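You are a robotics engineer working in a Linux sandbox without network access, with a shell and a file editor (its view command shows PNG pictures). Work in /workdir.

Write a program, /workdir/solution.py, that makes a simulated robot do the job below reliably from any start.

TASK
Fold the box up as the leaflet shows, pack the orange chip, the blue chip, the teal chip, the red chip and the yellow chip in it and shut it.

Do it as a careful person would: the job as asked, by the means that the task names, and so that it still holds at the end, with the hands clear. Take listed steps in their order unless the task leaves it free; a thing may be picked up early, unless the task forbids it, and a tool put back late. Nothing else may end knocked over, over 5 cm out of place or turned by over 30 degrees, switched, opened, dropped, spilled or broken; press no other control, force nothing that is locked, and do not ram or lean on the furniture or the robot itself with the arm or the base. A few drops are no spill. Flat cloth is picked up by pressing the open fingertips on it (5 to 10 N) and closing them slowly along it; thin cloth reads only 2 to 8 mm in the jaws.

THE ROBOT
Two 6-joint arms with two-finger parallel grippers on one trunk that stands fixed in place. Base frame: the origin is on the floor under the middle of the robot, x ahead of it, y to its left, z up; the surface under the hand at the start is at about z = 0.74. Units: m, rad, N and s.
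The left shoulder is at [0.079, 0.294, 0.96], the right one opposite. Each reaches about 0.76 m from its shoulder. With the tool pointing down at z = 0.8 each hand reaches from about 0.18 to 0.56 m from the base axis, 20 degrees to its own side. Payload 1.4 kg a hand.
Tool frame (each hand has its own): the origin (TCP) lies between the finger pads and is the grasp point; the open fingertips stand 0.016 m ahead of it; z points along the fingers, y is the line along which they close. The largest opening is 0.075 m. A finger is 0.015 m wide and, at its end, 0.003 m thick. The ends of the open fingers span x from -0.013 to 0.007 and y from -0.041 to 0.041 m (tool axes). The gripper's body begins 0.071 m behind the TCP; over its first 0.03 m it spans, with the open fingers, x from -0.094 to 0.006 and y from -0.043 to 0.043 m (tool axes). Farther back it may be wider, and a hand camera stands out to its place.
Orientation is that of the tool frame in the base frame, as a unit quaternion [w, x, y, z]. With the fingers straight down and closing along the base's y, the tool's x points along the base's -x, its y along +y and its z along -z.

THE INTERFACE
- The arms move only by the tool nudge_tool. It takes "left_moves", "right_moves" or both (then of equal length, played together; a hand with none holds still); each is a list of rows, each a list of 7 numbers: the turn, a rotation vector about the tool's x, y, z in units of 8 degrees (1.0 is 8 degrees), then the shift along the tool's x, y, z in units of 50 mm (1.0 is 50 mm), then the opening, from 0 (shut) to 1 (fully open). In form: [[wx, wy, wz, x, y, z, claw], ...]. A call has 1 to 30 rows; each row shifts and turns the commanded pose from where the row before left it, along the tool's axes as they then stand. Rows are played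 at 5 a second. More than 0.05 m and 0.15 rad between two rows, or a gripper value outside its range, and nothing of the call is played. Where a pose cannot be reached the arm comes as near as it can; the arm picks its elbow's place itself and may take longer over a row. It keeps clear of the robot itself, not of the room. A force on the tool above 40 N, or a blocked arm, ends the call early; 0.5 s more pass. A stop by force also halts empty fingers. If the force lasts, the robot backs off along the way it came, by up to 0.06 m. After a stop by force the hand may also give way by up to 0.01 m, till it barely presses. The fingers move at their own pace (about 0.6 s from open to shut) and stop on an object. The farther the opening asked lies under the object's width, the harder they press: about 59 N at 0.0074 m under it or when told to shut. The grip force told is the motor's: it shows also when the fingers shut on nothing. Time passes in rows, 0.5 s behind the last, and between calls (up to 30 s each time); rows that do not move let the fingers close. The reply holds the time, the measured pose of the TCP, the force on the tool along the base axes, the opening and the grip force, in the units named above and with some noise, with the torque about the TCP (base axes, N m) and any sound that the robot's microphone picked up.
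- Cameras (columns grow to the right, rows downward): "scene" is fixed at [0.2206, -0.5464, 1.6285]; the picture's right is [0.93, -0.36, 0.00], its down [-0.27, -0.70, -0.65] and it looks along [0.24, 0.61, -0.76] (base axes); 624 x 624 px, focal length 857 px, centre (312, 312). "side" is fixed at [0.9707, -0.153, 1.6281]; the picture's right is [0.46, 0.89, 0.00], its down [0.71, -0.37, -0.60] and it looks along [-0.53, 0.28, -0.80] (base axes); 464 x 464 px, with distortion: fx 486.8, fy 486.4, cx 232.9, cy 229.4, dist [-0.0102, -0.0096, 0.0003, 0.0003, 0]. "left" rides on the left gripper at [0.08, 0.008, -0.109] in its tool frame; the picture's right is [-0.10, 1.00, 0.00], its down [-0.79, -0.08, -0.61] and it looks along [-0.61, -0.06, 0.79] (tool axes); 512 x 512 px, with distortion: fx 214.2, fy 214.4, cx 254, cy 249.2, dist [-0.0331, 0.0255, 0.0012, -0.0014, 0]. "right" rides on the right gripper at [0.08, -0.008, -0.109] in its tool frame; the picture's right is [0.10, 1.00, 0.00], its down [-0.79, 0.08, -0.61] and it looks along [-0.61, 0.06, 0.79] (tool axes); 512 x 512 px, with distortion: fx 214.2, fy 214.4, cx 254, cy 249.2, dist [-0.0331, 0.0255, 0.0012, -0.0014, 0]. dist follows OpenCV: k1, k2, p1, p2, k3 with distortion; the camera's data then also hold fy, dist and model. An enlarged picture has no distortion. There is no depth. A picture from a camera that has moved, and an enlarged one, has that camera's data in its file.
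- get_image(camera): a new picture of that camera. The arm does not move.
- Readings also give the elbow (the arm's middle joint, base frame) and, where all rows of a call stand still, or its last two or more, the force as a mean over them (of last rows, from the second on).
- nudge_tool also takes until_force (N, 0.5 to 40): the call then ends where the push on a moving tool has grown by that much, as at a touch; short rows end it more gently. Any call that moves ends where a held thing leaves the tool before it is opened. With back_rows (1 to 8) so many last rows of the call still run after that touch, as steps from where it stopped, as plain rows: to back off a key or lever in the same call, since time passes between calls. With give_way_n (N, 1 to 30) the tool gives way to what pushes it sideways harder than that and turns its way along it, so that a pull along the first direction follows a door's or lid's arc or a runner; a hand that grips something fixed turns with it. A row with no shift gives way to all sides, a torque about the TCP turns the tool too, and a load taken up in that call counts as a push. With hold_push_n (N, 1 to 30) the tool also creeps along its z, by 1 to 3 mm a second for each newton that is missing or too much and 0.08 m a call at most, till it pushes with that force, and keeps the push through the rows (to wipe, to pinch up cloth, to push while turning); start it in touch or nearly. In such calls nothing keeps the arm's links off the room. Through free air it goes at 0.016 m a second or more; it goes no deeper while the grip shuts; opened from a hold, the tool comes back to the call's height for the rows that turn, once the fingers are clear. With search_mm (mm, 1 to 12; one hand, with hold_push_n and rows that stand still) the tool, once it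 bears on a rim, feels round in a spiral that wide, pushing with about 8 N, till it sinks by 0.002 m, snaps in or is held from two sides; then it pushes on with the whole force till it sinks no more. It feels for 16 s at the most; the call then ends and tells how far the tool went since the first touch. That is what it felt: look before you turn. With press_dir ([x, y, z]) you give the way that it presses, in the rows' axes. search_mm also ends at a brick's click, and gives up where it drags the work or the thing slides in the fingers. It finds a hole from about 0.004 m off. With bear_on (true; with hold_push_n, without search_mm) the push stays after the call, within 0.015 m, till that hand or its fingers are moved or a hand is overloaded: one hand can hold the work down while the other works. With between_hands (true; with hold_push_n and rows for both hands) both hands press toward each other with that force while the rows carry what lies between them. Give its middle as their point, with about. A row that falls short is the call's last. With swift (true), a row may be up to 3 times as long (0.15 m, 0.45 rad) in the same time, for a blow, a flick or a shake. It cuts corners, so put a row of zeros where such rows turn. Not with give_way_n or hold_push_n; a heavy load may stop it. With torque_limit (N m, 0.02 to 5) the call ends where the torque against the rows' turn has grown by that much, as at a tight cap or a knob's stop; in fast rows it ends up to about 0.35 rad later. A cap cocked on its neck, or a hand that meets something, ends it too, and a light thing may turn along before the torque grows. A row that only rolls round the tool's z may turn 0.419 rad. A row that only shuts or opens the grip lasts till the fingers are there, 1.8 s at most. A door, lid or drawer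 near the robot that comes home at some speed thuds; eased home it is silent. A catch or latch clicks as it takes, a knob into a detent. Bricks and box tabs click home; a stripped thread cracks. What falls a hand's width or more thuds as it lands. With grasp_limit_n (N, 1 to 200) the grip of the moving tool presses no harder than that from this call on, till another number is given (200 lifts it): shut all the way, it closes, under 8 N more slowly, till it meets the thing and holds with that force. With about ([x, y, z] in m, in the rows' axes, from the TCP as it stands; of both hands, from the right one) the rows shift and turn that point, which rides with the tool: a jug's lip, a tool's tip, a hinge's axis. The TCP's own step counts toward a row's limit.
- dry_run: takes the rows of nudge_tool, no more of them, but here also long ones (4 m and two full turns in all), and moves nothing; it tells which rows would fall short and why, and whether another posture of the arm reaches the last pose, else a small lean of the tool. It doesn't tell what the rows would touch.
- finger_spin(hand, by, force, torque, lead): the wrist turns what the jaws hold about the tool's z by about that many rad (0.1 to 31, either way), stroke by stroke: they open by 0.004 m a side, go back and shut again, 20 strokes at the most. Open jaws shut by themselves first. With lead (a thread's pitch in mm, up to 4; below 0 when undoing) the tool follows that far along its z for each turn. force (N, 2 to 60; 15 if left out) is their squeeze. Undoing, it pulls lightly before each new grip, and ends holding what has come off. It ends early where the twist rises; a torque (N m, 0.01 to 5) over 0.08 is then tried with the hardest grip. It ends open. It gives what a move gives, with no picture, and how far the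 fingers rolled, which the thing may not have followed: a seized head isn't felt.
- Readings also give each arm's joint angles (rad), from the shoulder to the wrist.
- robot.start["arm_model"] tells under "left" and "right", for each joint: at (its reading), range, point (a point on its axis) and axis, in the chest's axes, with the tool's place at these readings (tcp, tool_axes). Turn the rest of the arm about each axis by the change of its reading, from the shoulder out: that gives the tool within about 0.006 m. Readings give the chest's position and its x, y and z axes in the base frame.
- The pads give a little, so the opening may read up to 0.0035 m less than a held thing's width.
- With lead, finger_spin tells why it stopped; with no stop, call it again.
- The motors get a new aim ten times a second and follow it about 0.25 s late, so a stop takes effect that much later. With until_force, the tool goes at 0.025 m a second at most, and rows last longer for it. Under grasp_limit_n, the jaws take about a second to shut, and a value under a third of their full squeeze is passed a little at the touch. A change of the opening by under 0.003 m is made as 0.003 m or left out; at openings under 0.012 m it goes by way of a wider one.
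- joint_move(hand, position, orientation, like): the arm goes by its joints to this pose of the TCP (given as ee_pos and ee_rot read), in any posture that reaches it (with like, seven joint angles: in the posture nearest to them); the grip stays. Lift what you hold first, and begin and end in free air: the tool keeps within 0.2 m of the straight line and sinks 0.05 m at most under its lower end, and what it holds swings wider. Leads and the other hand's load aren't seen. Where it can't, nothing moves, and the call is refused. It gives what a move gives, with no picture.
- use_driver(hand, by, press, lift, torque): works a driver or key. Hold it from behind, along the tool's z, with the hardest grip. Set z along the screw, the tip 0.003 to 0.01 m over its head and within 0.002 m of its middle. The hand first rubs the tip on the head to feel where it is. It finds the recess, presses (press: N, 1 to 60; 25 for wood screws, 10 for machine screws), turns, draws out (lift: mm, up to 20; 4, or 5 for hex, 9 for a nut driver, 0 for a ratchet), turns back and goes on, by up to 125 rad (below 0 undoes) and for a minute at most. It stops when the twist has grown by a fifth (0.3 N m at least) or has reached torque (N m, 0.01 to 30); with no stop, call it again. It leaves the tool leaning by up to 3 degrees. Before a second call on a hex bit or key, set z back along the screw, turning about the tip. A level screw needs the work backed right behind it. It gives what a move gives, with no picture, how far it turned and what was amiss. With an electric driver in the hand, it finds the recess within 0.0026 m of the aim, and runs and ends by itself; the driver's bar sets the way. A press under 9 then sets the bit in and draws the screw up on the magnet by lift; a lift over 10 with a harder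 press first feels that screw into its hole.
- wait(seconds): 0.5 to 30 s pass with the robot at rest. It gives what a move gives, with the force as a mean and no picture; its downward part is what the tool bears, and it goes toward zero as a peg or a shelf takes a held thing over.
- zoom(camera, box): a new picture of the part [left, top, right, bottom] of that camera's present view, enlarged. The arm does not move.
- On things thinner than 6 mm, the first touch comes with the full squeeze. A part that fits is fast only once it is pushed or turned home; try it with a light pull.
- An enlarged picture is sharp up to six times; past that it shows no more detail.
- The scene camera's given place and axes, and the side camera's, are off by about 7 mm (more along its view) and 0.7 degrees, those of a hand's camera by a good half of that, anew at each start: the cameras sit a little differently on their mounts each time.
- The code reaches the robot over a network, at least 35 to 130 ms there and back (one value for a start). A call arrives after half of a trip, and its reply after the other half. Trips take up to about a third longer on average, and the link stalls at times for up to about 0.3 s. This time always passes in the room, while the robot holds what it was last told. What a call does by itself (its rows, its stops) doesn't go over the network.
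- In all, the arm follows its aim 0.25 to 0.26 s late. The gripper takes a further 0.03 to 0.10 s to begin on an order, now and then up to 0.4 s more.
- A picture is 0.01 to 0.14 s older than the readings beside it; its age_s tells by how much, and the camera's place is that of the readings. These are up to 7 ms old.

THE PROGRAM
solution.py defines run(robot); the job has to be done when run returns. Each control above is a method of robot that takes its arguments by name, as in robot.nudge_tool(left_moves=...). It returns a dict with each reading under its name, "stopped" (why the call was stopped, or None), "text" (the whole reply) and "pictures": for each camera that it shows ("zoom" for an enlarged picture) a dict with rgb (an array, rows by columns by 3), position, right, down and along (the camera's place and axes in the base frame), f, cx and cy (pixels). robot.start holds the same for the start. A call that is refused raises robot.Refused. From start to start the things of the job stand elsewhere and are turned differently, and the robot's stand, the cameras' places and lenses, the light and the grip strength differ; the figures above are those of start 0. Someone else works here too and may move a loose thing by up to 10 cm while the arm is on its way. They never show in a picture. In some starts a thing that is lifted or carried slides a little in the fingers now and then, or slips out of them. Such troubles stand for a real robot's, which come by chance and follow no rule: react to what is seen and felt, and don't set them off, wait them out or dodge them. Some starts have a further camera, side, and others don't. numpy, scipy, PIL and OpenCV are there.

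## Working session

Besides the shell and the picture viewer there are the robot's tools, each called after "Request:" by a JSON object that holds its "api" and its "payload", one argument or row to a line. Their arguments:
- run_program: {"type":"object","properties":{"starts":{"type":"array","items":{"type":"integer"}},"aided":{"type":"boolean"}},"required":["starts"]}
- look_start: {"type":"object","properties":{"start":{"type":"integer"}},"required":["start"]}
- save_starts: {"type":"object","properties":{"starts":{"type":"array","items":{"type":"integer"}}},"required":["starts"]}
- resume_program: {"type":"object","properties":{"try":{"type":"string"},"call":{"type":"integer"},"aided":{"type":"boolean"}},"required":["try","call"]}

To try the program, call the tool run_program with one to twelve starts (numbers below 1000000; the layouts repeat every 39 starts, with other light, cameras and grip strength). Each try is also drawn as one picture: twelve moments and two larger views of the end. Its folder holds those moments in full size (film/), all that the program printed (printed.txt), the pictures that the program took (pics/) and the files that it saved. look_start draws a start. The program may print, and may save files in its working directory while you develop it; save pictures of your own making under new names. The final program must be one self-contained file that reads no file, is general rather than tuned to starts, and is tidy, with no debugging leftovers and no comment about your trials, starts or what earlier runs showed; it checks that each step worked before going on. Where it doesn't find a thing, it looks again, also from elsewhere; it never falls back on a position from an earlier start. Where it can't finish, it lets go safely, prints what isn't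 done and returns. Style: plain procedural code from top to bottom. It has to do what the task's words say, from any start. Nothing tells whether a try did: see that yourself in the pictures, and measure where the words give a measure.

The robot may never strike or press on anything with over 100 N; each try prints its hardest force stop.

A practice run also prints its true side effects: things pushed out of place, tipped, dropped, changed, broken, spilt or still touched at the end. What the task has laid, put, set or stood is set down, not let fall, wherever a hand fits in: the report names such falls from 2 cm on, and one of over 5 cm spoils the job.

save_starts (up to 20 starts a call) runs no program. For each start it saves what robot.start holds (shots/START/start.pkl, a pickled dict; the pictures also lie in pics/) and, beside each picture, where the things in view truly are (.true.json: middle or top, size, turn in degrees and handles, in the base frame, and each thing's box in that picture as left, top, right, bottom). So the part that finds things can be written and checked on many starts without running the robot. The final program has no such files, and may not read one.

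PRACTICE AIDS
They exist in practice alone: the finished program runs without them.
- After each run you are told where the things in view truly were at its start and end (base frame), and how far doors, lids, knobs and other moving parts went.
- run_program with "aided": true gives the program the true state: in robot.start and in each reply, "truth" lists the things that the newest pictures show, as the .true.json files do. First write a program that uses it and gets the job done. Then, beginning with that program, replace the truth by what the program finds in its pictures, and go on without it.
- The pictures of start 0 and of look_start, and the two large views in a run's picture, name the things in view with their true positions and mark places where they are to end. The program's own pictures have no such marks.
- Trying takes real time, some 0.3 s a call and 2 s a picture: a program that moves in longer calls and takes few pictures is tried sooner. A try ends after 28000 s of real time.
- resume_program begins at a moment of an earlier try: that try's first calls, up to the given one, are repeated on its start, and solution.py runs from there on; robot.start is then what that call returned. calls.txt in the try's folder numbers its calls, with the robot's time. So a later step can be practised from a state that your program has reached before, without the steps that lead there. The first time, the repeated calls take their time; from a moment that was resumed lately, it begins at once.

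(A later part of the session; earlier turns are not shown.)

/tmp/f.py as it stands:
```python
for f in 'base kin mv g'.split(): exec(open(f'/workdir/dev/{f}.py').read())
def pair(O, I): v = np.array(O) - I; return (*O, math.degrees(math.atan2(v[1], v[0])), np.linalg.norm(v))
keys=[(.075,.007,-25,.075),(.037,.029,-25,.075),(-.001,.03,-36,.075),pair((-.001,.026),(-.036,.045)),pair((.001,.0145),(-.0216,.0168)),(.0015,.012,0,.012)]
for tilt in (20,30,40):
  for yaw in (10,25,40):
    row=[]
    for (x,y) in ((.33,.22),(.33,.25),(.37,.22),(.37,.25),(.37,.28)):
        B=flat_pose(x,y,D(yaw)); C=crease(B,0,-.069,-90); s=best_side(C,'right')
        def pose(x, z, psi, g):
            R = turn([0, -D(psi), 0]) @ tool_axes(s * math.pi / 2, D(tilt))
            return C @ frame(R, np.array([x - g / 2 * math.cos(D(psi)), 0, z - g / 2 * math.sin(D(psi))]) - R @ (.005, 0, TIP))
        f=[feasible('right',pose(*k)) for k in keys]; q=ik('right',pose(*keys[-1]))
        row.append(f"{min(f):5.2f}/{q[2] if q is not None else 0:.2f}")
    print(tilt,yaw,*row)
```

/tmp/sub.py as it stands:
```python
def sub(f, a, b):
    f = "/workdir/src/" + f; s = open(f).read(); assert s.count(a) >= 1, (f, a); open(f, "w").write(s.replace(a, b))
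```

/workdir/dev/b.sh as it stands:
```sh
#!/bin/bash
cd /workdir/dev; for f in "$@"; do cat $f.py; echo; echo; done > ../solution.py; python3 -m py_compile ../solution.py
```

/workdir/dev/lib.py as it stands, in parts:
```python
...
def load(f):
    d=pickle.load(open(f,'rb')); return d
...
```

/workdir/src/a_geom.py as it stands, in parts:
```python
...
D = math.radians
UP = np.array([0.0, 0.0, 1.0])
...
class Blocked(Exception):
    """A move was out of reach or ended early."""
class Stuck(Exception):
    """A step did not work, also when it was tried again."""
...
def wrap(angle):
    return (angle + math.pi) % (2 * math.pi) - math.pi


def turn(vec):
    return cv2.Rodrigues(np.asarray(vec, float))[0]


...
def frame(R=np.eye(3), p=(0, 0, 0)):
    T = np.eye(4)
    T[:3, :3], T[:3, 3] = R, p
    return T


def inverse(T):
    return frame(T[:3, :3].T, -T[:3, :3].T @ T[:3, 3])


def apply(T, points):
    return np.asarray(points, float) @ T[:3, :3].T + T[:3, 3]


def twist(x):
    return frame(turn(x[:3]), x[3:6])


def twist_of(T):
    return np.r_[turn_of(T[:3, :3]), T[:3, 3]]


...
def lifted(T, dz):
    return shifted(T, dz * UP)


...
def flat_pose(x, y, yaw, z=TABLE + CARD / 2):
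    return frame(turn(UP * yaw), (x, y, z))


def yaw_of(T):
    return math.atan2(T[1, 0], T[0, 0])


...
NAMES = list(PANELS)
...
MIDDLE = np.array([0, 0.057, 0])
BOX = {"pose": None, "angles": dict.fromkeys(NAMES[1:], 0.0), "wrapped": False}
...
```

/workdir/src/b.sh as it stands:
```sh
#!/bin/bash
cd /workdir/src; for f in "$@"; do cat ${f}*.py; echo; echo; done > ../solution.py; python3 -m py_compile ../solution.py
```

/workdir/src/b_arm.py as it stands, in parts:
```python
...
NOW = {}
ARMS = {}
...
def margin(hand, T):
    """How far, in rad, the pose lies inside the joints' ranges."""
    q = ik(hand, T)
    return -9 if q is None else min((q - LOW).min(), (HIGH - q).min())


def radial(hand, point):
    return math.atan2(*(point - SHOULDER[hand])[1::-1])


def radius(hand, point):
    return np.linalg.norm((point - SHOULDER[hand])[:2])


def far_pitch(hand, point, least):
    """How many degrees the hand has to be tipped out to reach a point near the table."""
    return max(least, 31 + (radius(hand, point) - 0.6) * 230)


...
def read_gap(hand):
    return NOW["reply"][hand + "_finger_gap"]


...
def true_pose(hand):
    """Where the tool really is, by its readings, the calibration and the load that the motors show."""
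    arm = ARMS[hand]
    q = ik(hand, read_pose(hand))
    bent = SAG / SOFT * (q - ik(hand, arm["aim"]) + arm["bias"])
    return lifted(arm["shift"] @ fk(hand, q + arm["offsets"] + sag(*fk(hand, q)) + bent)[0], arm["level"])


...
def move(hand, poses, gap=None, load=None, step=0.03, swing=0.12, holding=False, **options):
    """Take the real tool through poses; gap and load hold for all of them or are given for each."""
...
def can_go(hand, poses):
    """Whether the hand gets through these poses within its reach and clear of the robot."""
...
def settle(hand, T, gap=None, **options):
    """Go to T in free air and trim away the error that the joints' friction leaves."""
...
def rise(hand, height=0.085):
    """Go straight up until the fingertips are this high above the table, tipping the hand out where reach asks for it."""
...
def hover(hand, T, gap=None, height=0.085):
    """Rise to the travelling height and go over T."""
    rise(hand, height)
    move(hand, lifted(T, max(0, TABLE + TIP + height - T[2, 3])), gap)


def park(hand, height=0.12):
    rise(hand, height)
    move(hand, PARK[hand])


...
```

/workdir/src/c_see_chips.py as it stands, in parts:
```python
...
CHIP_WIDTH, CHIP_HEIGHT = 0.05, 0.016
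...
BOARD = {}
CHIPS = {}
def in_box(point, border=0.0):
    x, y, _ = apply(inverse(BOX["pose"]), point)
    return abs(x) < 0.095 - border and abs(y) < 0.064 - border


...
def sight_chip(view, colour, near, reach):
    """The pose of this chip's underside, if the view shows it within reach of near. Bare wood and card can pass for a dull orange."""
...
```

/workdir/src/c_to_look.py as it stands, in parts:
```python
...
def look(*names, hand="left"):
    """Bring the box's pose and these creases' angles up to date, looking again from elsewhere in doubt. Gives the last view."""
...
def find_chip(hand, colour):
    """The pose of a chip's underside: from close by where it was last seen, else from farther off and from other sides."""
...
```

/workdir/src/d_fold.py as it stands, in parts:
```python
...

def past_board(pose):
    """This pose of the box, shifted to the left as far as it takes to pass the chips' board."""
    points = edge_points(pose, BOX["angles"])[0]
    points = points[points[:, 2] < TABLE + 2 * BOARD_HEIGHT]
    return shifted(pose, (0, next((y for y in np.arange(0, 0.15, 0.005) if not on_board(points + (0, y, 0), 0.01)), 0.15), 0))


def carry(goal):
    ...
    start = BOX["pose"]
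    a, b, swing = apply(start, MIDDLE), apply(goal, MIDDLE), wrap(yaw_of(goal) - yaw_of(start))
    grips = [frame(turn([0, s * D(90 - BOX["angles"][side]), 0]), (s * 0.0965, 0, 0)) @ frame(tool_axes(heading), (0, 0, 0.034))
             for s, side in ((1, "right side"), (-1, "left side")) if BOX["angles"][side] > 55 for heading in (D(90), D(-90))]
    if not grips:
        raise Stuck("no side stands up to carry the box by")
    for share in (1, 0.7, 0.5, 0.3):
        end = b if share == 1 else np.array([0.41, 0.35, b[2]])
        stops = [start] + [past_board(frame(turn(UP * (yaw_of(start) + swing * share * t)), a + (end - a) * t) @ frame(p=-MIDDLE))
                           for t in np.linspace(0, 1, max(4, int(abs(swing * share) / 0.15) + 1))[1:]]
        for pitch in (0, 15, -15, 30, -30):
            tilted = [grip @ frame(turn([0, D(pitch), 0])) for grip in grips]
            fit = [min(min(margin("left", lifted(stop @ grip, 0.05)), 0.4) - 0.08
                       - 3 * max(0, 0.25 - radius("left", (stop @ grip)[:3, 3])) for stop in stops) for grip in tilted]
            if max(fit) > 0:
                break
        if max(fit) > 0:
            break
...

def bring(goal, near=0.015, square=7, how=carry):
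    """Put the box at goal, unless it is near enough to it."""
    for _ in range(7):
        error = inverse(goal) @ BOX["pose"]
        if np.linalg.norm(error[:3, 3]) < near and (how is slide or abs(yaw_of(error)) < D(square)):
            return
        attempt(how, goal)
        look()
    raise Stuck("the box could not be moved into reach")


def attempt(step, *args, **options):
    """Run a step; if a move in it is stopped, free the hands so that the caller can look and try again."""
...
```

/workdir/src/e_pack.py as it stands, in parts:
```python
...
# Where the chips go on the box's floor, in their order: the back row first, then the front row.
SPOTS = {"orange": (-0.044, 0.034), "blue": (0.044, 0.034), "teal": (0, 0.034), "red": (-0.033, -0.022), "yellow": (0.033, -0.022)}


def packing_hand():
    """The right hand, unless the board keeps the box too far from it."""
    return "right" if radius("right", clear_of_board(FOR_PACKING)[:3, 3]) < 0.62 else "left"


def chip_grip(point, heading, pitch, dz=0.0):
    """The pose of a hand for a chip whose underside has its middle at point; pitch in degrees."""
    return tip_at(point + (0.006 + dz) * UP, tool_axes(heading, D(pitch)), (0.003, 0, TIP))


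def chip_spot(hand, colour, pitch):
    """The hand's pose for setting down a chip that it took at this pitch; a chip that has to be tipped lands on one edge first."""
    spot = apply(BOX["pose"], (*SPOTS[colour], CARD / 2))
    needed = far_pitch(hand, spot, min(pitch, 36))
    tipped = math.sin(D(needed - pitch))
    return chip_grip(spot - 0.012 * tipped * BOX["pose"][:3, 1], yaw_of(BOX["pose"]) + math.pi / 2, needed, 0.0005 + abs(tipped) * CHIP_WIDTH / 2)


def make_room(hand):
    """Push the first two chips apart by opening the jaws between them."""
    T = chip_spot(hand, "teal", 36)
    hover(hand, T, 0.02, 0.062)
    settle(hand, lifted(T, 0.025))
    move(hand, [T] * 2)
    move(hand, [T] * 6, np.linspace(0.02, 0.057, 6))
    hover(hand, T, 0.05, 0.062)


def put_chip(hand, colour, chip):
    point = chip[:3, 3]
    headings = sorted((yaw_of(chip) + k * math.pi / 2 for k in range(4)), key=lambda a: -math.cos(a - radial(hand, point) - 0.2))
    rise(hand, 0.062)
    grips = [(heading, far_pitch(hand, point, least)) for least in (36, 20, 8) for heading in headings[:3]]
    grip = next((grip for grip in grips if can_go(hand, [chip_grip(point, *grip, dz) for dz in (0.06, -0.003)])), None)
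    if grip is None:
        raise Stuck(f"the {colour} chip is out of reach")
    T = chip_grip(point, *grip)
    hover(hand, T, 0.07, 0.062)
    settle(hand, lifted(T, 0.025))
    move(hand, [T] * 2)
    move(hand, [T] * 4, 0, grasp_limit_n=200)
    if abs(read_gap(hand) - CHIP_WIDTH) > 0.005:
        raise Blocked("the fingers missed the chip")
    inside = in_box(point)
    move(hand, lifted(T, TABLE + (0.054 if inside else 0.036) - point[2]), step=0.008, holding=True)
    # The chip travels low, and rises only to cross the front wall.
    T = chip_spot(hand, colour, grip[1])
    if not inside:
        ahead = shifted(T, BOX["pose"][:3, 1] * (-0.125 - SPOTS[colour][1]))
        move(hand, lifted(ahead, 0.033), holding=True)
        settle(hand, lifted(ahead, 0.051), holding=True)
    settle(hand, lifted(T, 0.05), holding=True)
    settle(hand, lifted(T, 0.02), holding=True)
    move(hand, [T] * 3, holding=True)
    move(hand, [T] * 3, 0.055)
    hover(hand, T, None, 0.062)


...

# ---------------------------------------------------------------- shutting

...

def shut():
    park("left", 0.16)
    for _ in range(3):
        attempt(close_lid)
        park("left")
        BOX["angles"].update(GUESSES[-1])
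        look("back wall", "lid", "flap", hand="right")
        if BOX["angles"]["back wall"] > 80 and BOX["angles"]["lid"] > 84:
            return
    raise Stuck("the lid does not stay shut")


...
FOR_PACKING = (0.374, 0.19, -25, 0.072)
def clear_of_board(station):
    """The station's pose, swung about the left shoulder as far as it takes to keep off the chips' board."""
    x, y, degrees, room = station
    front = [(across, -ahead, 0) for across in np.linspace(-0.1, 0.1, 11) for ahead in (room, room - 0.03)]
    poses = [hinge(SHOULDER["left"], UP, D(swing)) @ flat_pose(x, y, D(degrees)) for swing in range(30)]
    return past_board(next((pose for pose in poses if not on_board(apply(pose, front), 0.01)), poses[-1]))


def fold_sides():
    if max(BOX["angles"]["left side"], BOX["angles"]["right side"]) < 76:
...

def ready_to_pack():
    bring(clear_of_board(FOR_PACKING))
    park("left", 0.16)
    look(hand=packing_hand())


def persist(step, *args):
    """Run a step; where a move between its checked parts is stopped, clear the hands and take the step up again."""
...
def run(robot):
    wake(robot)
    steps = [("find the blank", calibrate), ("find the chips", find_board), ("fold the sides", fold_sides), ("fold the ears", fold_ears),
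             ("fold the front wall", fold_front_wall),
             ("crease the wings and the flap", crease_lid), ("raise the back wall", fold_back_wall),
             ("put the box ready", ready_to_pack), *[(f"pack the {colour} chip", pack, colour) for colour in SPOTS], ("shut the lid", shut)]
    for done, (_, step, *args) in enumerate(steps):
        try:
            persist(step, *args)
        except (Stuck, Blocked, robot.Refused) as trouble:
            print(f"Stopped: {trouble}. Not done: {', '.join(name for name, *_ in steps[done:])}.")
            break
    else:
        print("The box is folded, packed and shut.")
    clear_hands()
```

```bash
cd /workdir/src; cat /tmp/sub.py; python3 - <<'E'
exec(open('/tmp/sub.py').read())
sub('d_fold.py','''def past_board(pose):
    """This pose of the box, shifted to the left as far as it takes to pass the chips' board."""''','''def past_board(pose, border):
    """This pose of the box, shifted to the left as far as it takes to stay border away from the chips' board."""''')
sub('d_fold.py','''points + (0, y, 0), 0.01)), 0.15), 0))''','''points + (0, y, 0), border)), 0.15), 0))''')
sub('d_fold.py','''        stops = [start] + [past_board(frame(turn(UP * (yaw_of(start) + swing * share * t)), a + (end - a) * t) @ frame(p=-MIDDLE))
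                           for t in''','''        stops = [start] + [past_board(frame(turn(UP * (yaw_of(start) + swing * share * t)), a + (end - a) * t) @ frame(p=-MIDDLE),
                                      0.01 if t * share == 1 else 0.028)
                           for t in''')
sub('d_fold.py','''def bring(goal, near=0.015, square=7, how=carry):
    """Put the box at goal, unless it is near enough to it."""
    for _ in range(7):
        error = inverse(goal) @ BOX["pose"]
        if np.linalg.norm(error[:3, 3]) < near and (how is slide or abs(yaw_of(error)) < D(square)):
            return
''','''def stands_at(goal, near, square):
    error = inverse(goal) @ BOX["pose"]
    return np.linalg.norm(error[:3, 3]) < near and abs(yaw_of(error)) < D(square)


def bring(goal, near=0.015, square=7, how=carry):
    """Put the box at goal, unless it is near enough to it."""
    for _ in range(7):
        if stands_at(goal, near, 181 if how is slide else square):
            return
''')
sub('e_pack.py','''poses[-1]))


def fold_sides''','''poses[-1]), 0.01)


def fold_sides''')
s=open('e_pack.py').read()
a=s.index('def put_chip'); b=s.index('# ---------------------------------------------------------------- shutting')
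s=s[:a]+'''def holds_chip(hand):
    return abs(read_gap(hand) - CHIP_WIDTH) < 0.005


def chip_way(start, end):
    """Poses that take a held chip from over start to over end: low, and higher only where it crosses the box's wall."""
    whole = twist_of(inverse(start) @ end)
    poses = [start @ twist(whole * t) for t in np.linspace(0, 1, int(np.linalg.norm(whole[3:]) / 0.018) + 2)]
    apart = [np.linalg.norm(np.maximum(abs(apply(inverse(BOX["pose"]), T[:3, 3])[:2]) - (0.098, 0.07), 0)) for T in poses]
    return [lifted(T, dz) for T, dz in zip(poses, np.interp(apart, (0.055, 0.085), (0.062, 0.03)))]


def set_down(hand, T):
    settle(hand, lifted(T, 0.05), holding=True)
    settle(hand, lifted(T, 0.02), holding=True)
    move(hand, [T] * 3, holding=True)
    move(hand, [T] * 3, 0.055)
    hover(hand, T, None, 0.062)


def put_chip(hand, colour, chip):
    point = chip[:3, 3]
    headings = sorted((yaw_of(chip) + k * math.pi / 2 for k in range(4)), key=lambda a: -math.cos(a - radial(hand, point) - 0.2))
    rise(hand, 0.062)
    for heading, pitch in [(heading, far_pitch(hand, point, least)) for least in PITCHES[hand] for heading in headings[:3]]:
        grip, spot = chip_grip(point, heading, pitch), chip_spot(hand, colour, pitch)
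        way = chip_way(grip, spot)
        if can_go(hand, [lifted(grip, 0.06), lifted(grip, -0.003), *way[::-4][::-1]]):
            break
    else:
        raise Stuck(f"the {colour} chip is out of reach")
    hover(hand, grip, 0.07, 0.062)
    settle(hand, lifted(grip, 0.025))
    move(hand, [grip] * 2)
    move(hand, [grip] * 4, 0, grasp_limit_n=200)
    if not holds_chip(hand):
        raise Blocked("the fingers missed the chip")
    move(hand, way[0], step=0.008, holding=True)
    try:
        move(hand, way, holding=True)
    except Blocked:
        if holds_chip(hand):
            passed = int(np.argmin([np.linalg.norm((T - true_pose(hand))[:3, 3]) for T in way]))
            move(hand, way[passed::-1], holding=True)
            set_down(hand, grip)
        raise
    set_down(hand, spot)


def ready_to_pack():
    """Put the box where it is packed and shut, unless it stands there."""
    station = clear_of_board(FOR_PACKING)
    if not stands_at(station, 0.022, 10):
        park("right")
        bring(station)
        park("left", 0.16)
        look(hand=packing_hand())


def pack(colour):
    hand = packing_hand()
    for tolerance in (0.014, 0.02, 1, 1, 1):
        ready_to_pack()
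        if colour == "teal":
            attempt(make_room, hand)
        attempt(put_chip, hand, colour, find_chip(hand, colour))
        chip = sight_chip(look(hand=hand), colour, BOX["pose"][:3, 3], 0.06)
        if chip is not None and in_box(chip[:3, 3], 0.015):
            CHIPS[colour] = chip[:3, 3]
            if colour == "yellow" or math.dist(apply(inverse(BOX["pose"]), CHIPS[colour])[:2], SPOTS[colour]) < tolerance:
                return
    raise Stuck(f"the {colour} chip is not in the box")


'''+s[b:]
open('e_pack.py','w').write(s)
sub('e_pack.py','''def ready_to_pack():
    bring(clear_of_board(FOR_PACKING))
    park("left", 0.16)
    look(hand=packing_hand())


''','')
sub('e_pack.py','''             ("put the box ready", ready_to_pack), *[(f"pack''','''             *[(f"pack''')
sub('e_pack.py','''def shut():
    park("left", 0.16)
''','''def shut():
    if BOX["angles"]["back wall"] + BOX["angles"]["lid"] < 100:
        ready_to_pack()
    park("left", 0.16)
''')
sub('e_pack.py','''"yellow": (0.033, -0.022)}
''','''"yellow": (0.033, -0.022)}
# How far each hand is tipped for a chip, in degrees, best first.
PITCHES = {"right": (36, 20, 8), "left": (10, 22, 36)}
''')
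sub('e_pack.py','chip_spot(hand, "teal", 36)','chip_spot(hand, "teal", PITCHES[hand][0])')
E
./b.sh a_ b_ c_ d_ e_ z_
cd ../runs; cat > /tmp/fb3.py <<'E'
import pickle,glob,numpy as np,sys,math
src=''.join(open('/workdir/src/'+f).read() for f in ['a_geom.py','b_arm.py','c_cam.py','c_see_box.py','c_see_chips.py','c_to_look.py','d_fold.py','e_pack.py'])
exec(src)
seen=set()
for run in sorted(glob.glob('1[12]*_start*'))[::-1]:
    n=int(run.split('start')[1])%39
    fs=sorted(glob.glob(run+'/state_*.pkl'))
    if n in seen or not fs: continue
    s=pickle.load(open(fs[-1],'rb'))
    v=[f for f in sorted(glob.glob(run+'/views/*.pkl'))[:40] if pickle.load(open(f,'rb'))['kind']=='board']
    if not s['BOARD'] or not v: continue
    seen.add(n)
    ARMS.update(s['ARMS']); BOARD.update(s['BOARD']); BOX.update(s['BOX']); NOW.update(s['NOW'])
    BOX['angles'].update({'back wall':33,'lid':4})
    BOX['pose']=clear_of_board(FOR_PACKING); hand=packing_hand(); out=[]
    for t in pickle.load(open(v[0],'rb'))['truth']:
        if t['name'].endswith('chip'):
            colour=t['name'].split()[0]; point=np.array(t['centre'])-.008*UP
            headings = sorted((D(t['yaw']) + k * math.pi / 2 for k in range(4)), key=lambda a: -math.cos(a - radial(hand, point) - 0.2))
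            for k,(heading, pitch) in enumerate([(heading, far_pitch(hand, point, least)) for least in PITCHES[hand] for heading in headings[:3]]):
                grip, spot = chip_grip(point, heading, pitch), chip_spot(hand, colour, pitch); way=chip_way(grip,spot)
                m=min(margin(hand,T) for T in [lifted(grip,.06),grip,*way,spot])
                if m>0.02: break
            out.append(f"{colour[0]}{k}:{pitch:.0f}/{m:.2f}")
    print(n,hand[0],*out)
E
python3 /tmp/fb3.py
```

```text
def sub(f, a, b):
    f = "/workdir/src/" + f; s = open(f).read(); assert s.count(a) >= 1, (f, a); open(f, "w").write(s.replace(a, b))
21 r o0:36/0.30 b0:36/0.06 t0:36/0.39 r0:36/0.39 y0:36/0.72
14 l o0:10/0.75 b0:10/0.60 t0:10/0.71 r0:10/0.43 y0:10/0.54
38 r o0:36/0.71 b0:36/0.64 t0:36/0.60 r0:36/0.61 y0:36/0.22
37 r o0:36/0.14 b0:36/0.20 t0:36/0.46 r0:36/0.56 y0:36/0.83
36 r o0:36/0.12 b0:36/0.11 t0:36/0.40 r0:36/0.46 y0:36/0.75
35 r o0:36/0.80 b0:36/0.64 t0:36/0.74 r0:36/1.06 y0:42/0.26
34 r o0:36/0.69 b0:36/0.58 t0:36/0.74 r0:36/0.78 y0:36/1.02
33 r o0:36/0.68 b0:36/0.64 t0:36/0.74 r0:36/1.07 y0:36/1.07
32 r o0:36/0.80 b0:36/0.64 t0:36/0.74 r0:36/1.11 y0:36/1.00
31 r o0:36/0.58 b0:36/0.64 t0:36/0.74 r0:36/1.05 y0:36/1.07
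30 r o0:36/0.03 b0:36/0.22 t0:36/0.37 r0:36/0.58 y0:36/0.75
23 l o0:25/0.59 b0:12/0.40 t0:10/0.49 r0:10/0.56 y0:10/0.54
29 r o0:36/0.26 b0:36/0.24 t0:36/0.56 r0:36/0.59 y0:36/0.92
28 r o0:36/0.67 b0:36/0.45 t0:36/0.74 r0:36/0.77 y0:36/1.07
26 r o0:36/0.68 b0:36/0.65 t0:36/0.67 r0:36/0.62 y0:36/0.86
25 r o0:36/0.80 b0:36/0.64 t0:36/0.74 r0:36/1.01 y0:36/0.68
24 r o0:36/0.80 b0:36/0.64 t0:36/0.74 r0:36/1.11 y0:36/1.04
22 r o0:36/0.76 b8:34/-9.00 t0:36/0.74 r0:36/0.79 y0:36/1.00
20 r o0:36/0.75 b0:36/0.64 t0:36/0.74 r0:36/1.04 y0:36/1.07
19 r o0:36/0.55 b0:36/0.58 t0:36/0.74 r0:36/0.94 y0:36/1.07
18 r o0:36/0.66 b0:36/0.64 t0:36/0.74 r0:36/1.05 y0:36/1.07
```

```bash
cd /workdir/runs; sed -e 's/if n in seen or not fs: continue/if n in seen or not fs or n!=22: continue/' -e 's/                if m>0.02: break/                if colour=="blue": print(point.round(3), round(radius(hand,point),3), round(math.degrees(heading-radial(hand,point))), round(pitch), [round(margin(hand,T),2) for T in [lifted(grip,.06),grip,*way,spot]])\n                if m>0.02: break/' /tmp/fb3.py > /tmp/fb4.py; python3 /tmp/fb4.py | sed 's/np.float64//g' | cut -c1-260; ls /workdir/shots | wc -l
```

```text
[ 0.664 -0.186  0.749] 0.615 50 36 [-9, -9, -9, -9, (0.33), (0.51), (0.63), (0.72), (0.79), (0.85), (0.9), (0.94), (0.97), (1.0), (1.02), (1.04), (1.04), (1.04), (1.04), (1.04), (1.0), (0.97), (0.95), (0.92), (0.88), (0.84), (0.78), (0.72), (0.64), (0.74)]
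[ 0.664 -0.186  0.749] 0.615 320 36 [-9, (0.42), (0.34), (0.55), (0.67), (0.77), (0.85), (0.91), (0.97), (1.01), (1.04), (1.06), (1.07), (1.07), (1.08), (1.08), (1.08), (1.08), (1.08), (1.08), (1.04), (1.01), (0.97), (0.93), (0.88), (0.81), (0.74), (0.64), (0.
[ 0.664 -0.186  0.749] 0.615 140 36 [-9, -9, -9, -9, -9, -9, -9, -9, -9, -9, -9, -9, -9, -9, -9, -9, -9, -9, (0.37), (0.52), (0.59), (0.64), (0.69), (0.73), (0.74), (0.74), (0.73), (0.69), (0.64), (0.74)]
[ 0.664 -0.186  0.749] 0.615 50 34 [-9, -9, -9, -9, -9, (0.42), (0.56), (0.66), (0.74), (0.81), (0.86), (0.9), (0.94), (0.97), (0.99), (1.01), (1.02), (1.03), (1.03), (1.02), (0.98), (0.96), (0.93), (0.91), (0.87), (0.83), (0.78), (0.72), (0.64), (0.74)]
[ 0.664 -0.186  0.749] 0.615 320 34 [-9, (0.23), -9, (0.44), (0.6), (0.71), (0.8), (0.87), (0.92), (0.97), (1.01), (1.04), (1.06), (1.06), (1.07), (1.07), (1.07), (1.07), (1.07), (1.06), (1.02), (1.0), (0.96), (0.92), (0.87), (0.81), (0.74), (0.64), (0.74)]
[ 0.664 -0.186  0.749] 0.615 140 34 [-9, -9, -9, -9, -9, -9, -9, -9, -9, -9, -9, -9, -9, -9, -9, -9, -9, -9, (0.38), (0.52), (0.59), (0.64), (0.69), (0.72), (0.74), (0.74), (0.73), (0.69), (0.64), (0.74)]
[ 0.664 -0.186  0.749] 0.615 50 34 [-9, -9, -9, -9, -9, (0.42), (0.56), (0.66), (0.74), (0.81), (0.86), (0.9), (0.94), (0.97), (0.99), (1.01), (1.02), (1.03), (1.03), (1.02), (0.98), (0.96), (0.93), (0.91), (0.87), (0.83), (0.78), (0.72), (0.64), (0.74)]
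[ 0.664 -0.186  0.749] 0.615 320 34 [-9, (0.23), -9, (0.44), (0.6), (0.71), (0.8), (0.87), (0.92), (0.97), (1.01), (1.04), (1.06), (1.06), (1.07), (1.07), (1.07), (1.07), (1.07), (1.06), (1.02), (1.0), (0.96), (0.92), (0.87), (0.81), (0.74), (0.64), (0.74)]
[ 0.664 -0.186  0.749] 0.615 140 34 [-9, -9, -9, -9, -9, -9, -9, -9, -9, -9, -9, -9, -9, -9, -9, -9, -9, -9, (0.38), (0.52), (0.59), (0.64), (0.69), (0.72), (0.74), (0.74), (0.73), (0.69), (0.64), (0.74)]
22 r o0:36/0.76 b8:34/-9.00 t0:36/0.74 r0:36/0.79 y0:36/1.00
40
```

```bash
cd /workdir/src; python3 - <<'E'
exec(open('/tmp/sub.py').read())
sub('e_pack.py','PITCHES = {"right": (36, 20, 8), "left": (10, 22, 36)}','PITCHES = {"right": (36, 44, 20, 8, 52), "left": (10, 22, 36, 44)}')
E
cd ../runs; cat > /tmp/fb5.py <<'E'
import pickle,glob,numpy as np,sys,math,json
src=''.join(open('/workdir/src/'+f).read() for f in ['a_geom.py','b_arm.py','c_cam.py','c_see_box.py','c_see_chips.py','c_to_look.py','d_fold.py','e_pack.py'])
exec(src)
BOX['angles'].update({n:90 for n in NAMES[1:]}); BOX['angles'].update({'back wall':33,'lid':4,'flap':60})
for n in range(39):
    things={}
    for f in glob.glob(f'/workdir/shots/{n}/pics/*.true.json'):
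        j=json.load(open(f)); 
        for t in (j if isinstance(j,list) else j.get('things',j)): things[t['name']]=t
    b=things['chip board']; BOARD['pose']=flat_pose(*b['centre'][:2],D(b['yaw']))
    BOX['pose']=clear_of_board(FOR_PACKING); hand=packing_hand(); out=[]
    for colour in SPOTS:
            t=things.get(colour+' chip')
            if t is None: out.append('?'); continue
            point=np.array(t['centre'])-.008*UP
            headings = sorted((D(t['yaw']) + k * math.pi / 2 for k in range(4)), key=lambda a: -math.cos(a - radial(hand, point) - 0.2))
            for k,(heading, pitch) in enumerate([(heading, far_pitch(hand, point, least)) for least in PITCHES[hand] for heading in headings[:3]]):
                grip, spot = chip_grip(point, heading, pitch), chip_spot(hand, colour, pitch); way=chip_way(grip,spot)
                m=min(margin(hand,T) for T in [lifted(grip,.06),grip,*way,spot])
                if m>0.06: break
            if k or m<0.2 or pitch>37: out.append(f"{colour[0]}{k}:{pitch:.0f}/{m:.2f} r{radius(hand,point):.2f} h{math.degrees(wrap(heading-radial(hand,point))):.0f}")
    print(n,hand[0],f"{radius('right',BOX['pose'][:3,3]):.3f}",*out,end=' | ')
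E
python3 /tmp/fb5.py
```

```text
Traceback (most recent call last):
  File "/tmp/fb5.py", line 10, in <module>
    b=things['chip board']; BOARD['pose']=flat_pose(*b['centre'][:2],D(b['yaw']))
      ~~~~~~^^^^^^^^^^^^^^
KeyError: 'chip board'
```

```bash
cd /workdir/runs; ls ../shots | tr '\n' ' '; ls ../shots/0 ../shots/0/pics; head -c 600 ../shots/0/pics/*scene.true.json; python3 - <<'E'
import glob,json
for n in range(39):
    names=set()
    for f in glob.glob(f'/workdir/shots/{n}/pics/*.true.json'):
        j=json.load(open(f)); names|={t['name'] for t in (j if isinstance(j,list) else j.get('things',j))}
    print(n,sum('chip' in k for k in names),end='; ')
E
```

```text
0 1 10 11 12 13 14 15 16 17 18 19 2 20 21 22 23 24 25 26 27 28 29 3 30 31 32 33 34 35 36 37 38 39 4 5 6 7 8 9 ../shots/0:
pics
start.pkl

../shots/0/pics:
000_left.json
000_left.png
000_left.true.json
000_right.json
000_right.png
000_right.true.json
000_scene.json
000_scene.png
000_scene.true.json
000_side.json
000_side.png
000_side.true.json
{"time_s": 0.0, "things": [{"name": "box", "centre": [0.349, 0.309, 0.741], "size": [0.193, 0.138, 0.003], "yaw": 124.0, "tilt": 0, "foot_top_z": [0.74, 0.743], "box": [105, 214, 271, 328]}, {"name": "orange chip", "centre": [0.522, -0.123, 0.757], "size": [0.05, 0.05, 0.016], "yaw": 93.0, "tilt": 0, "foot_top_z": [0.749, 0.765], "box": [405, 441, 465, 497]}, {"name": "box inside", "top": [0.348, 0.308, 0.743], "size": [0.166, 0.101], "yaw": 124.0}, {"name": "blue chip", "centre": [0.479, -0.033, 0.757], "size": [0.05, 0.05, 0.016], "yaw": 88.0, "tilt": 0, "foot_top_z": [0.749, 0.765], "box": 0 5; 1 5; 2 5; 3 5; 4 6; 5 6; 6 6; 7 6; 8 6; 9 5; 10 6; 11 5; 12 6; 13 5; 14 6; 15 6; 16 6; 17 6; 18 6; 19 6; 20 6; 21 6; 22 5; 23 5; 24 5; 25 5; 26 6; 27 6; 28 5; 29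 6; 30 6; 31 6; 32 6; 33 6; 34 6; 35 5; 36 6; 37 6; 38 6; 
```

```bash
cd /workdir/runs; python3 - <<'E'
s=open('/tmp/fb5.py').read()
s=s.replace("""    b=things['chip board']; BOARD['pose']=flat_pose(*b['centre'][:2],D(b['yaw']))""","""    C={c:np.array(things[c+' chip']['centre']) for c in SPOTS}; v=C['yellow']-C['orange']; BOARD['pose']=flat_pose(*((C['teal']+C['red'])/2)[:2],math.atan2(v[1],v[0])-math.pi/2)""")
open('/tmp/fb5.py','w').write(s)
E
python3 /tmp/fb5.py
```

```text
0 r 0.582 | 1 r 0.582 | 2 r 0.582 | 3 r 0.582 | 4 r 0.582 | 5 r 0.582 | 6 r 0.582 | 7 r 0.582 | 8 r 0.582 | 9 r 0.582 | 10 r 0.582 | 11 r 0.582 y0:38/0.51 r0.63 h-22 | 12 r 0.582 o0:36/0.11 r0.23 h-28 b0:36/0.08 r0.24 h-9 | 13 r 0.582 | 14 l 0.621 | 15 r 0.582 | 16 r 0.582 | 17 r 0.582 | 18 r 0.582 | 19 r 0.582 | 20 r 0.582 | 21 r 0.582 b0:36/0.06 r0.23 h-14 | 22 r 0.582 b3:44/0.34 r0.61 h50 | 23 l 0.664 | 24 r 0.582 | 25 r 0.582 | 26 r 0.582 | 27 r 0.582 y1:36/0.32 r0.20 h77 | 28 r 0.582 | 29 r 0.582 | 30 r 0.582 o1:36/0.22 r0.22 h84 | 31 r 0.582 | 32 r 0.582 | 33 r 0.582 | 34 r 0.582 | 35 r 0.582 y0:42/0.26 r0.65 h-29 | 36 r 0.582 o0:36/0.12 r0.23 h-27 b0:36/0.11 r0.25 h-8 | 37 r 0.582 o0:36/0.14 r0.25 h-19 | 38 r 0.582 | 
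```

```bash
cd /workdir/src; ./b.sh a_ b_ c_ d_ e_ z_; cp ../solution.py ../old/solution_124.py
```

```text
(no output)
```

Request:
{"api": "run_program", "payload": {
  "starts": [71,74,101,92,100,89,90,105,79,80,81,82],
  "aided": true
}}

```text
start 71: the program ran to its end; ended at 1733 s after 906 calls; force stops 0; side effects: none; picture: runs/124_start71/film.png
truly, at the start (base frame, m): box middle [0.546, 0.211, 0.741], turned 42.0 degrees; orange chip middle [0.43, -0.107, 0.757], turned -87.0 degrees; box inside top [0.545, 0.213, 0.743], turned 42.0 degrees; blue chip middle [0.475, -0.197, 0.757], turned -92.0 degrees; teal chip middle [0.518, -0.107, 0.757], turned -90.0 degrees; red chip middle [0.563, -0.196, 0.757], turned -86.0 degrees; yellow chip middle [0.606, -0.106, 0.757], turned -93.0 degrees; blue work shorts middle [0.449, -0.619, 0.773], its own corners (two of the hem, then the upper outer ends) [[0.403, -0.609, 0.741], [0.412, -0.738, 0.741], [0.516, -0.737, 0.746], [0.542, -0.589, 0.742]], the middle of its top edge [0.469, -0.695, 0.741], 18% lying open; box left back ear middle [0.396, 0.2, 0.741], turned to 0.0 degrees (shut 90.0, open 0.0); box left side middle [0.457, 0.132, 0.741], turned to 0.0 degrees (shut 90.0, open 0.0); box left lid wing middle [0.344, 0.274, 0.741], turned to 0.0 degrees (shut 90.0, open 0.0); box left front ear middle [0.52, 0.062, 0.741], turned to -0.0 degrees (shut 90.0, open 0.0); box back wall middle [0.485, 0.28, 0.741], turned to -0.0 degrees (shut 90.0, open 0.0); box lid middle [0.427, 0.344, 0.741], turned to 0.0 degrees (shut 90.0, open 0.0); yellow cloth middle [0.611, -0.309, 0.757], its own corners [[0.599, -0.327, 0.754], [0.487, -0.305, 0.749], [0.651, -0.249, 0.741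], [0.726, -0.355, 0.741]], 28% lying open; box lid flap middle [0.372, 0.405, 0.741], turned to 0.0 degrees (shut 90.0, open 0.0)
truly, at the end (base frame, m): box middle [0.379, 0.193, 0.741], turned -23.0 degrees; orange chip middle [0.339, 0.252, 0.751], turned -25.0 degrees; box inside top [0.38, 0.195, 0.743], turned -23.0 degrees; blue chip middle [0.449, 0.206, 0.751], turned -23.0 degrees; teal chip middle [0.394, 0.231, 0.751], turned -24.0 degrees; red chip middle [0.344, 0.193, 0.751], turned -24.0 degrees; yellow chip middle [0.406, 0.166, 0.751], turned -23.0 degrees; chip board middle [0.519, -0.152, 0.744], turned -90.0 degrees; box left back ear middle [0.339, 0.282, 0.764], turned to 89.4 degrees (shut 90.0, open 0.0); yellow cloth middle [0.611, -0.309, 0.757], its own corners [[0.599, -0.327, 0.754], [0.487, -0.305, 0.749], [0.651, -0.249, 0.741], [0.726, -0.355, 0.741]], 28% lying open; box back wall middle [0.407, 0.258, 0.764], turned to 87.3 degrees (shut 90.0, open 0.0); box left lid wing middle [0.296, 0.234, 0.767], turned to 87.6 degrees (shut 90.0, open 0.0); box left side middle [0.29, 0.231, 0.764], turned to 89.7 degrees (shut 90.0, open 0.0); box lid middle [0.382, 0.2, 0.784], turned to 95.3 degrees (shut 90.0, open 0.0); box right back ear middle [0.47, 0.226, 0.764], turned to 89.4 degrees (shut 90.0, open 0.0); blue work shorts middle [0.449, -0.619, 0.773], its own corners (two of the hem, then the upper outer ends) [[0.403, -0.609, 0.741], [0.412, -0.738, 0.741], [0.516, -0.737, 0.746], [0.542, -0.589, 0.742]], the middle of its top edge [0.469, -0.695, 0.741], 18% lying open
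truly, parts that move: box left back ear turns from 90 (shut) to 0 (open) degrees: 0 at the start, -4.9 to 146.9 on the way, 89.4 at the end; box left side turns from 90 (shut) to 0 (open) degrees: 0 at the start, 0 to 136.8 on the way, 89.7 at the end; box left lid wing turns from 90 (shut) to 0 (open) degrees: 0 at the start, 0 to 148.8 on the way, 87.6 at the end; box left front ear turns from 90 (shut) to 0 (open) degrees: -0 at the start, -5 to 142.2 on the way, 89.6 at the end; box back wall turns from 90 (shut) to 0 (open) degrees: -0 at the start, -1.2 to 90.6 on the way, 87.3 at the end; box lid turns from 90 (shut) to 0 (open) degrees: 0 at the start, -0.4 to 95.3 on the way, 95.3 at the end; box lid flap turns from 90 (shut) to 0 (open) degrees: 0 at the start, 0 to 114.2 on the way, 84.3 at the end; box right lid wing turns from 90 (shut) to 0 (open) degrees: 0 at the start, 0 to 149.9 on the way, 89.4 at the end
The box is folded, packed and shut.

start 74: the program ran to its end; ended at 467 s after 303 calls; force stops 1, the hardest at 40 N; side effects: none; picture: runs/124_start74/film.png
truly, at the start (base frame, m): box middle [0.501, 0.303, 0.741], turned 7.0 degrees; orange chip middle [0.437, 0.019, 0.757], turned -82.0 degrees; box inside top [0.501, 0.305, 0.743], turned 7.0 degrees; blue chip middle [0.488, -0.067, 0.757], turned -87.0 degrees; teal chip middle [0.525, 0.026, 0.757], turned -85.0 degrees; red chip middle [0.576, -0.06, 0.757], turned -81.0 degrees; yellow chip middle [0.613, 0.034, 0.757], turned -88.0 degrees; box left front ear middle [0.395, 0.194, 0.741], turned to -0.0 degrees (shut 90.0, open 0.0); box left side middle [0.383, 0.288, 0.741], turned to 0.0 degrees (shut 90.0, open 0.0); blue work shorts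 middle [0.499, -0.519, 0.773], its own corners (two of the hem, then the upper outer ends) [[0.453, -0.509, 0.741], [0.462, -0.638, 0.741], [0.567, -0.637, 0.746], [0.592, -0.489, 0.742]], the middle of its top edge [0.519, -0.595, 0.741], 18% lying open; box left back ear middle [0.371, 0.378, 0.741], turned to 0.0 degrees (shut 90.0, open 0.0); box front wall middle [0.513, 0.212, 0.741], turned to -0.0 degrees (shut 90.0, open 0.0); box wall top middle [0.516, 0.187, 0.741], turned to -0.0 degrees (shut 90.0, open 0.0); box inner wall middle [0.519, 0.161, 0.741], turned to 0.0 degrees (shut 90.0, open 0.0); box back wall middle [0.489, 0.394, 0.741], turned to -0.0 degrees (shut 90.0, open 0.0); box left lid wing middle [0.369, 0.469, 0.741], turned to 0.0 degrees (shut 90.0, open 0.0)
truly, at the end (base frame, m): box middle [0.347, 0.361, 0.741], turned -28.0 degrees; orange chip middle [0.437, 0.019, 0.757], turned -82.0 degrees; box inside top [0.348, 0.362, 0.743], turned -28.0 degrees; blue chip middle [0.488, -0.067, 0.757], turned -87.0 degrees; teal chip middle [0.525, 0.026, 0.757], turned -85.0 degrees; red chip middle [0.576, -0.06, 0.757], turned -81.0 degrees; yellow chip middle [0.613, 0.034, 0.757], turned -88.0 degrees; box left lid wing middle [0.337, 0.572, 0.742], turned to 0.2 degrees (shut 90.0, open 0.0); box left back ear middle [0.285, 0.497, 0.741], turned to -1.4 degrees (shut 90.0, open 0.0); box lid middle [0.431, 0.518, 0.742], turned to -0.0 degrees (shut 90.0, open 0.0); box back wall middle [0.39, 0.441, 0.742], turned to 0.0 degrees (shut 90.0, open 0.0); box left side middle [0.242, 0.417, 0.742], turned to 0.7 degrees (shut 90.0, open 0.0); box lid flap middle [0.47, 0.59, 0.741], turned to 0.0 degrees (shut 90.0, open 0.0);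 box right back ear middle [0.483, 0.391, 0.762], turned to 0.2 degrees (shut 90.0, open 0.0); box right lid wing middle [0.529, 0.468, 0.742], turned to 0.1 degrees (shut 90.0, open 0.0); box right side middle [0.44, 0.311, 0.762], turned to 66.4 degrees (shut 90.0, open 0.0)
truly, parts that move: box left front ear turns from 90 (shut) to 0 (open) degrees: -0 at the start, -0.1 to 0.2 on the way, -0.1 at the end; box left side turns from 90 (shut) to 0 (open) degrees: 0 at the start, 0 to 0.7 on the way, 0.7 at the end; box left back ear turns from 90 (shut) to 0 (open) degrees: 0 at the start, -1.5 to 0.3 on the way, -1.4 at the end; box front wall turns from 90 (shut) to 0 (open) degrees: -0 at the start, -0.2 to 0.2 on the way, 0.1 at the end; box wall top turns from 90 (shut) to 0 (open) degrees: -0 at the start, -0.1 to -0 on the way, 0 at the end; box inner wall turns from 90 (shut) to 0 (open) degrees: 0 at the start, 0 to 0.1 on the way, 0.1 at the end; box back wall turns from 90 (shut) to 0 (open) degrees: -0 at the start, -0 to 2.4 on the way, 0 at the end; box left lid wing turns from 90 (shut) to 0 (open) degrees: 0 at the start, 0 to 0.2 on the way, 0.2 at the end
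Stopped: the box could not be moved into reach. Not done: fold the sides, fold the ears, fold the front wall, crease the wings and the flap, raise the back wall, pack the orange chip, pack the blue chip, pack the teal chip, pack the red chip, pack the yellow chip, shut the lid.

start 101: the program ran to its end; ended at 1729 s after 923 calls; force stops 1, the hardest at 40 N; side effects: none; picture: runs/124_start101/film.png
truly, at the start (base frame, m): box middle [0.495, 0.35, 0.741], turned -95.0 degrees; orange chip middle [0.533, -0.023, 0.757], turned 70.0 degrees; box inside top [0.496, 0.35, 0.743], turned -95.0 degrees; blue chip middle [0.527, 0.077, 0.757], turned 65.0 degrees; teal chip middle [0.452, 0.011, 0.757], turned 67.0 degrees; red chip middle [0.446, 0.111, 0.757], turned 71.0 degrees; yellow chip middle [0.371, 0.044, 0.757], turned 64.0 degrees; box inner wall middle [0.352, 0.363, 0.741], turned to 0.0 degrees (shut 90.0, open 0.0); box wall top middle [0.377, 0.361, 0.741], turned to -0.0 degrees (shut 90.0, open 0.0); box front wall middle [0.403, 0.358, 0.741], turned to -0.0 degrees (shut 90.0, open 0.0); box right front ear middle [0.39, 0.24, 0.741], turned to -0.0 degrees (shut 90.0, open 0.0); blue work shorts middle [0.449, -0.519, 0.773], its own corners (two of the hem, then the upper outer ends) [[0.403, -0.509, 0.741], [0.412, -0.638, 0.741], [0.517, -0.637, 0.746], [0.542, -0.489, 0.742]], the middle of its top edge [0.469, -0.595, 0.741], 18% lying open; box right side middle [0.484, 0.231, 0.741], turned to 0.0 degrees (shut 90.0, open 0.0); box left front ear middle [0.411, 0.477, 0.741], turned to -0.0 degrees (shut 90.0, open 0.0); box left side middle [0.505, 0.469, 0.741], turned to 0.0 degrees (shut 90.0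, open 0.0); box back wall middle [0.586, 0.342, 0.741], turned to -0.0 degrees (shut 90.0, open 0.0)
truly, at the end (base frame, m): box middle [0.393, 0.266, 0.741], turned -10.0 degrees; orange chip middle [0.341, 0.314, 0.751], turned 169.0 degrees; box inside top [0.394, 0.268, 0.743], turned -10.0 degrees; blue chip middle [0.457, 0.291, 0.751], turned 172.0 degrees; teal chip middle [0.398, 0.3, 0.751], turned 171.0 degrees; red chip middle [0.357, 0.252, 0.751], turned 169.0 degrees; yellow chip middle [0.423, 0.243, 0.751], turned 170.0 degrees; box left back ear middle [0.334, 0.343, 0.764], turned to 89.5 degrees (shut 90.0, open 0.0); box back wall middle [0.405, 0.335, 0.764], turned to 87.4 degrees (shut 90.0, open 0.0); box left lid wing middle [0.303, 0.287, 0.767], turned to 87.6 degrees (shut 90.0, open 0.0); blue work shorts middle [0.449, -0.519, 0.773], its own corners (two of the hem, then the upper outer ends) [[0.403, -0.509, 0.741], [0.412, -0.638, 0.741], [0.517, -0.637, 0.746], [0.542, -0.489, 0.742]], the middle of its top edge [0.469, -0.595, 0.741], 18% lying open; box lid middle [0.394, 0.273, 0.784], turned to 95.1 degrees (shut 90.0, open 0.0); box left side middle [0.298, 0.282, 0.764], turned to 89.6 degrees (shut 90.0, open 0.0); box right back ear middle [0.475, 0.319, 0.764], turned to 89.4 degrees (shut 90.0, open 0.0); yellow cloth middle [0.611, -0.209, 0.757], its own corners [[0.599, -0.227, 0.754], [0.487, -0.205, 0.749], [0.651, -0.149, 0.741], [0.727, -0.255, 0.741]], 28% lying open; box right lid wing middle [0.485, 0.255, 0.767], turned to 89.9 degrees (shut 90.0, open 0.0)
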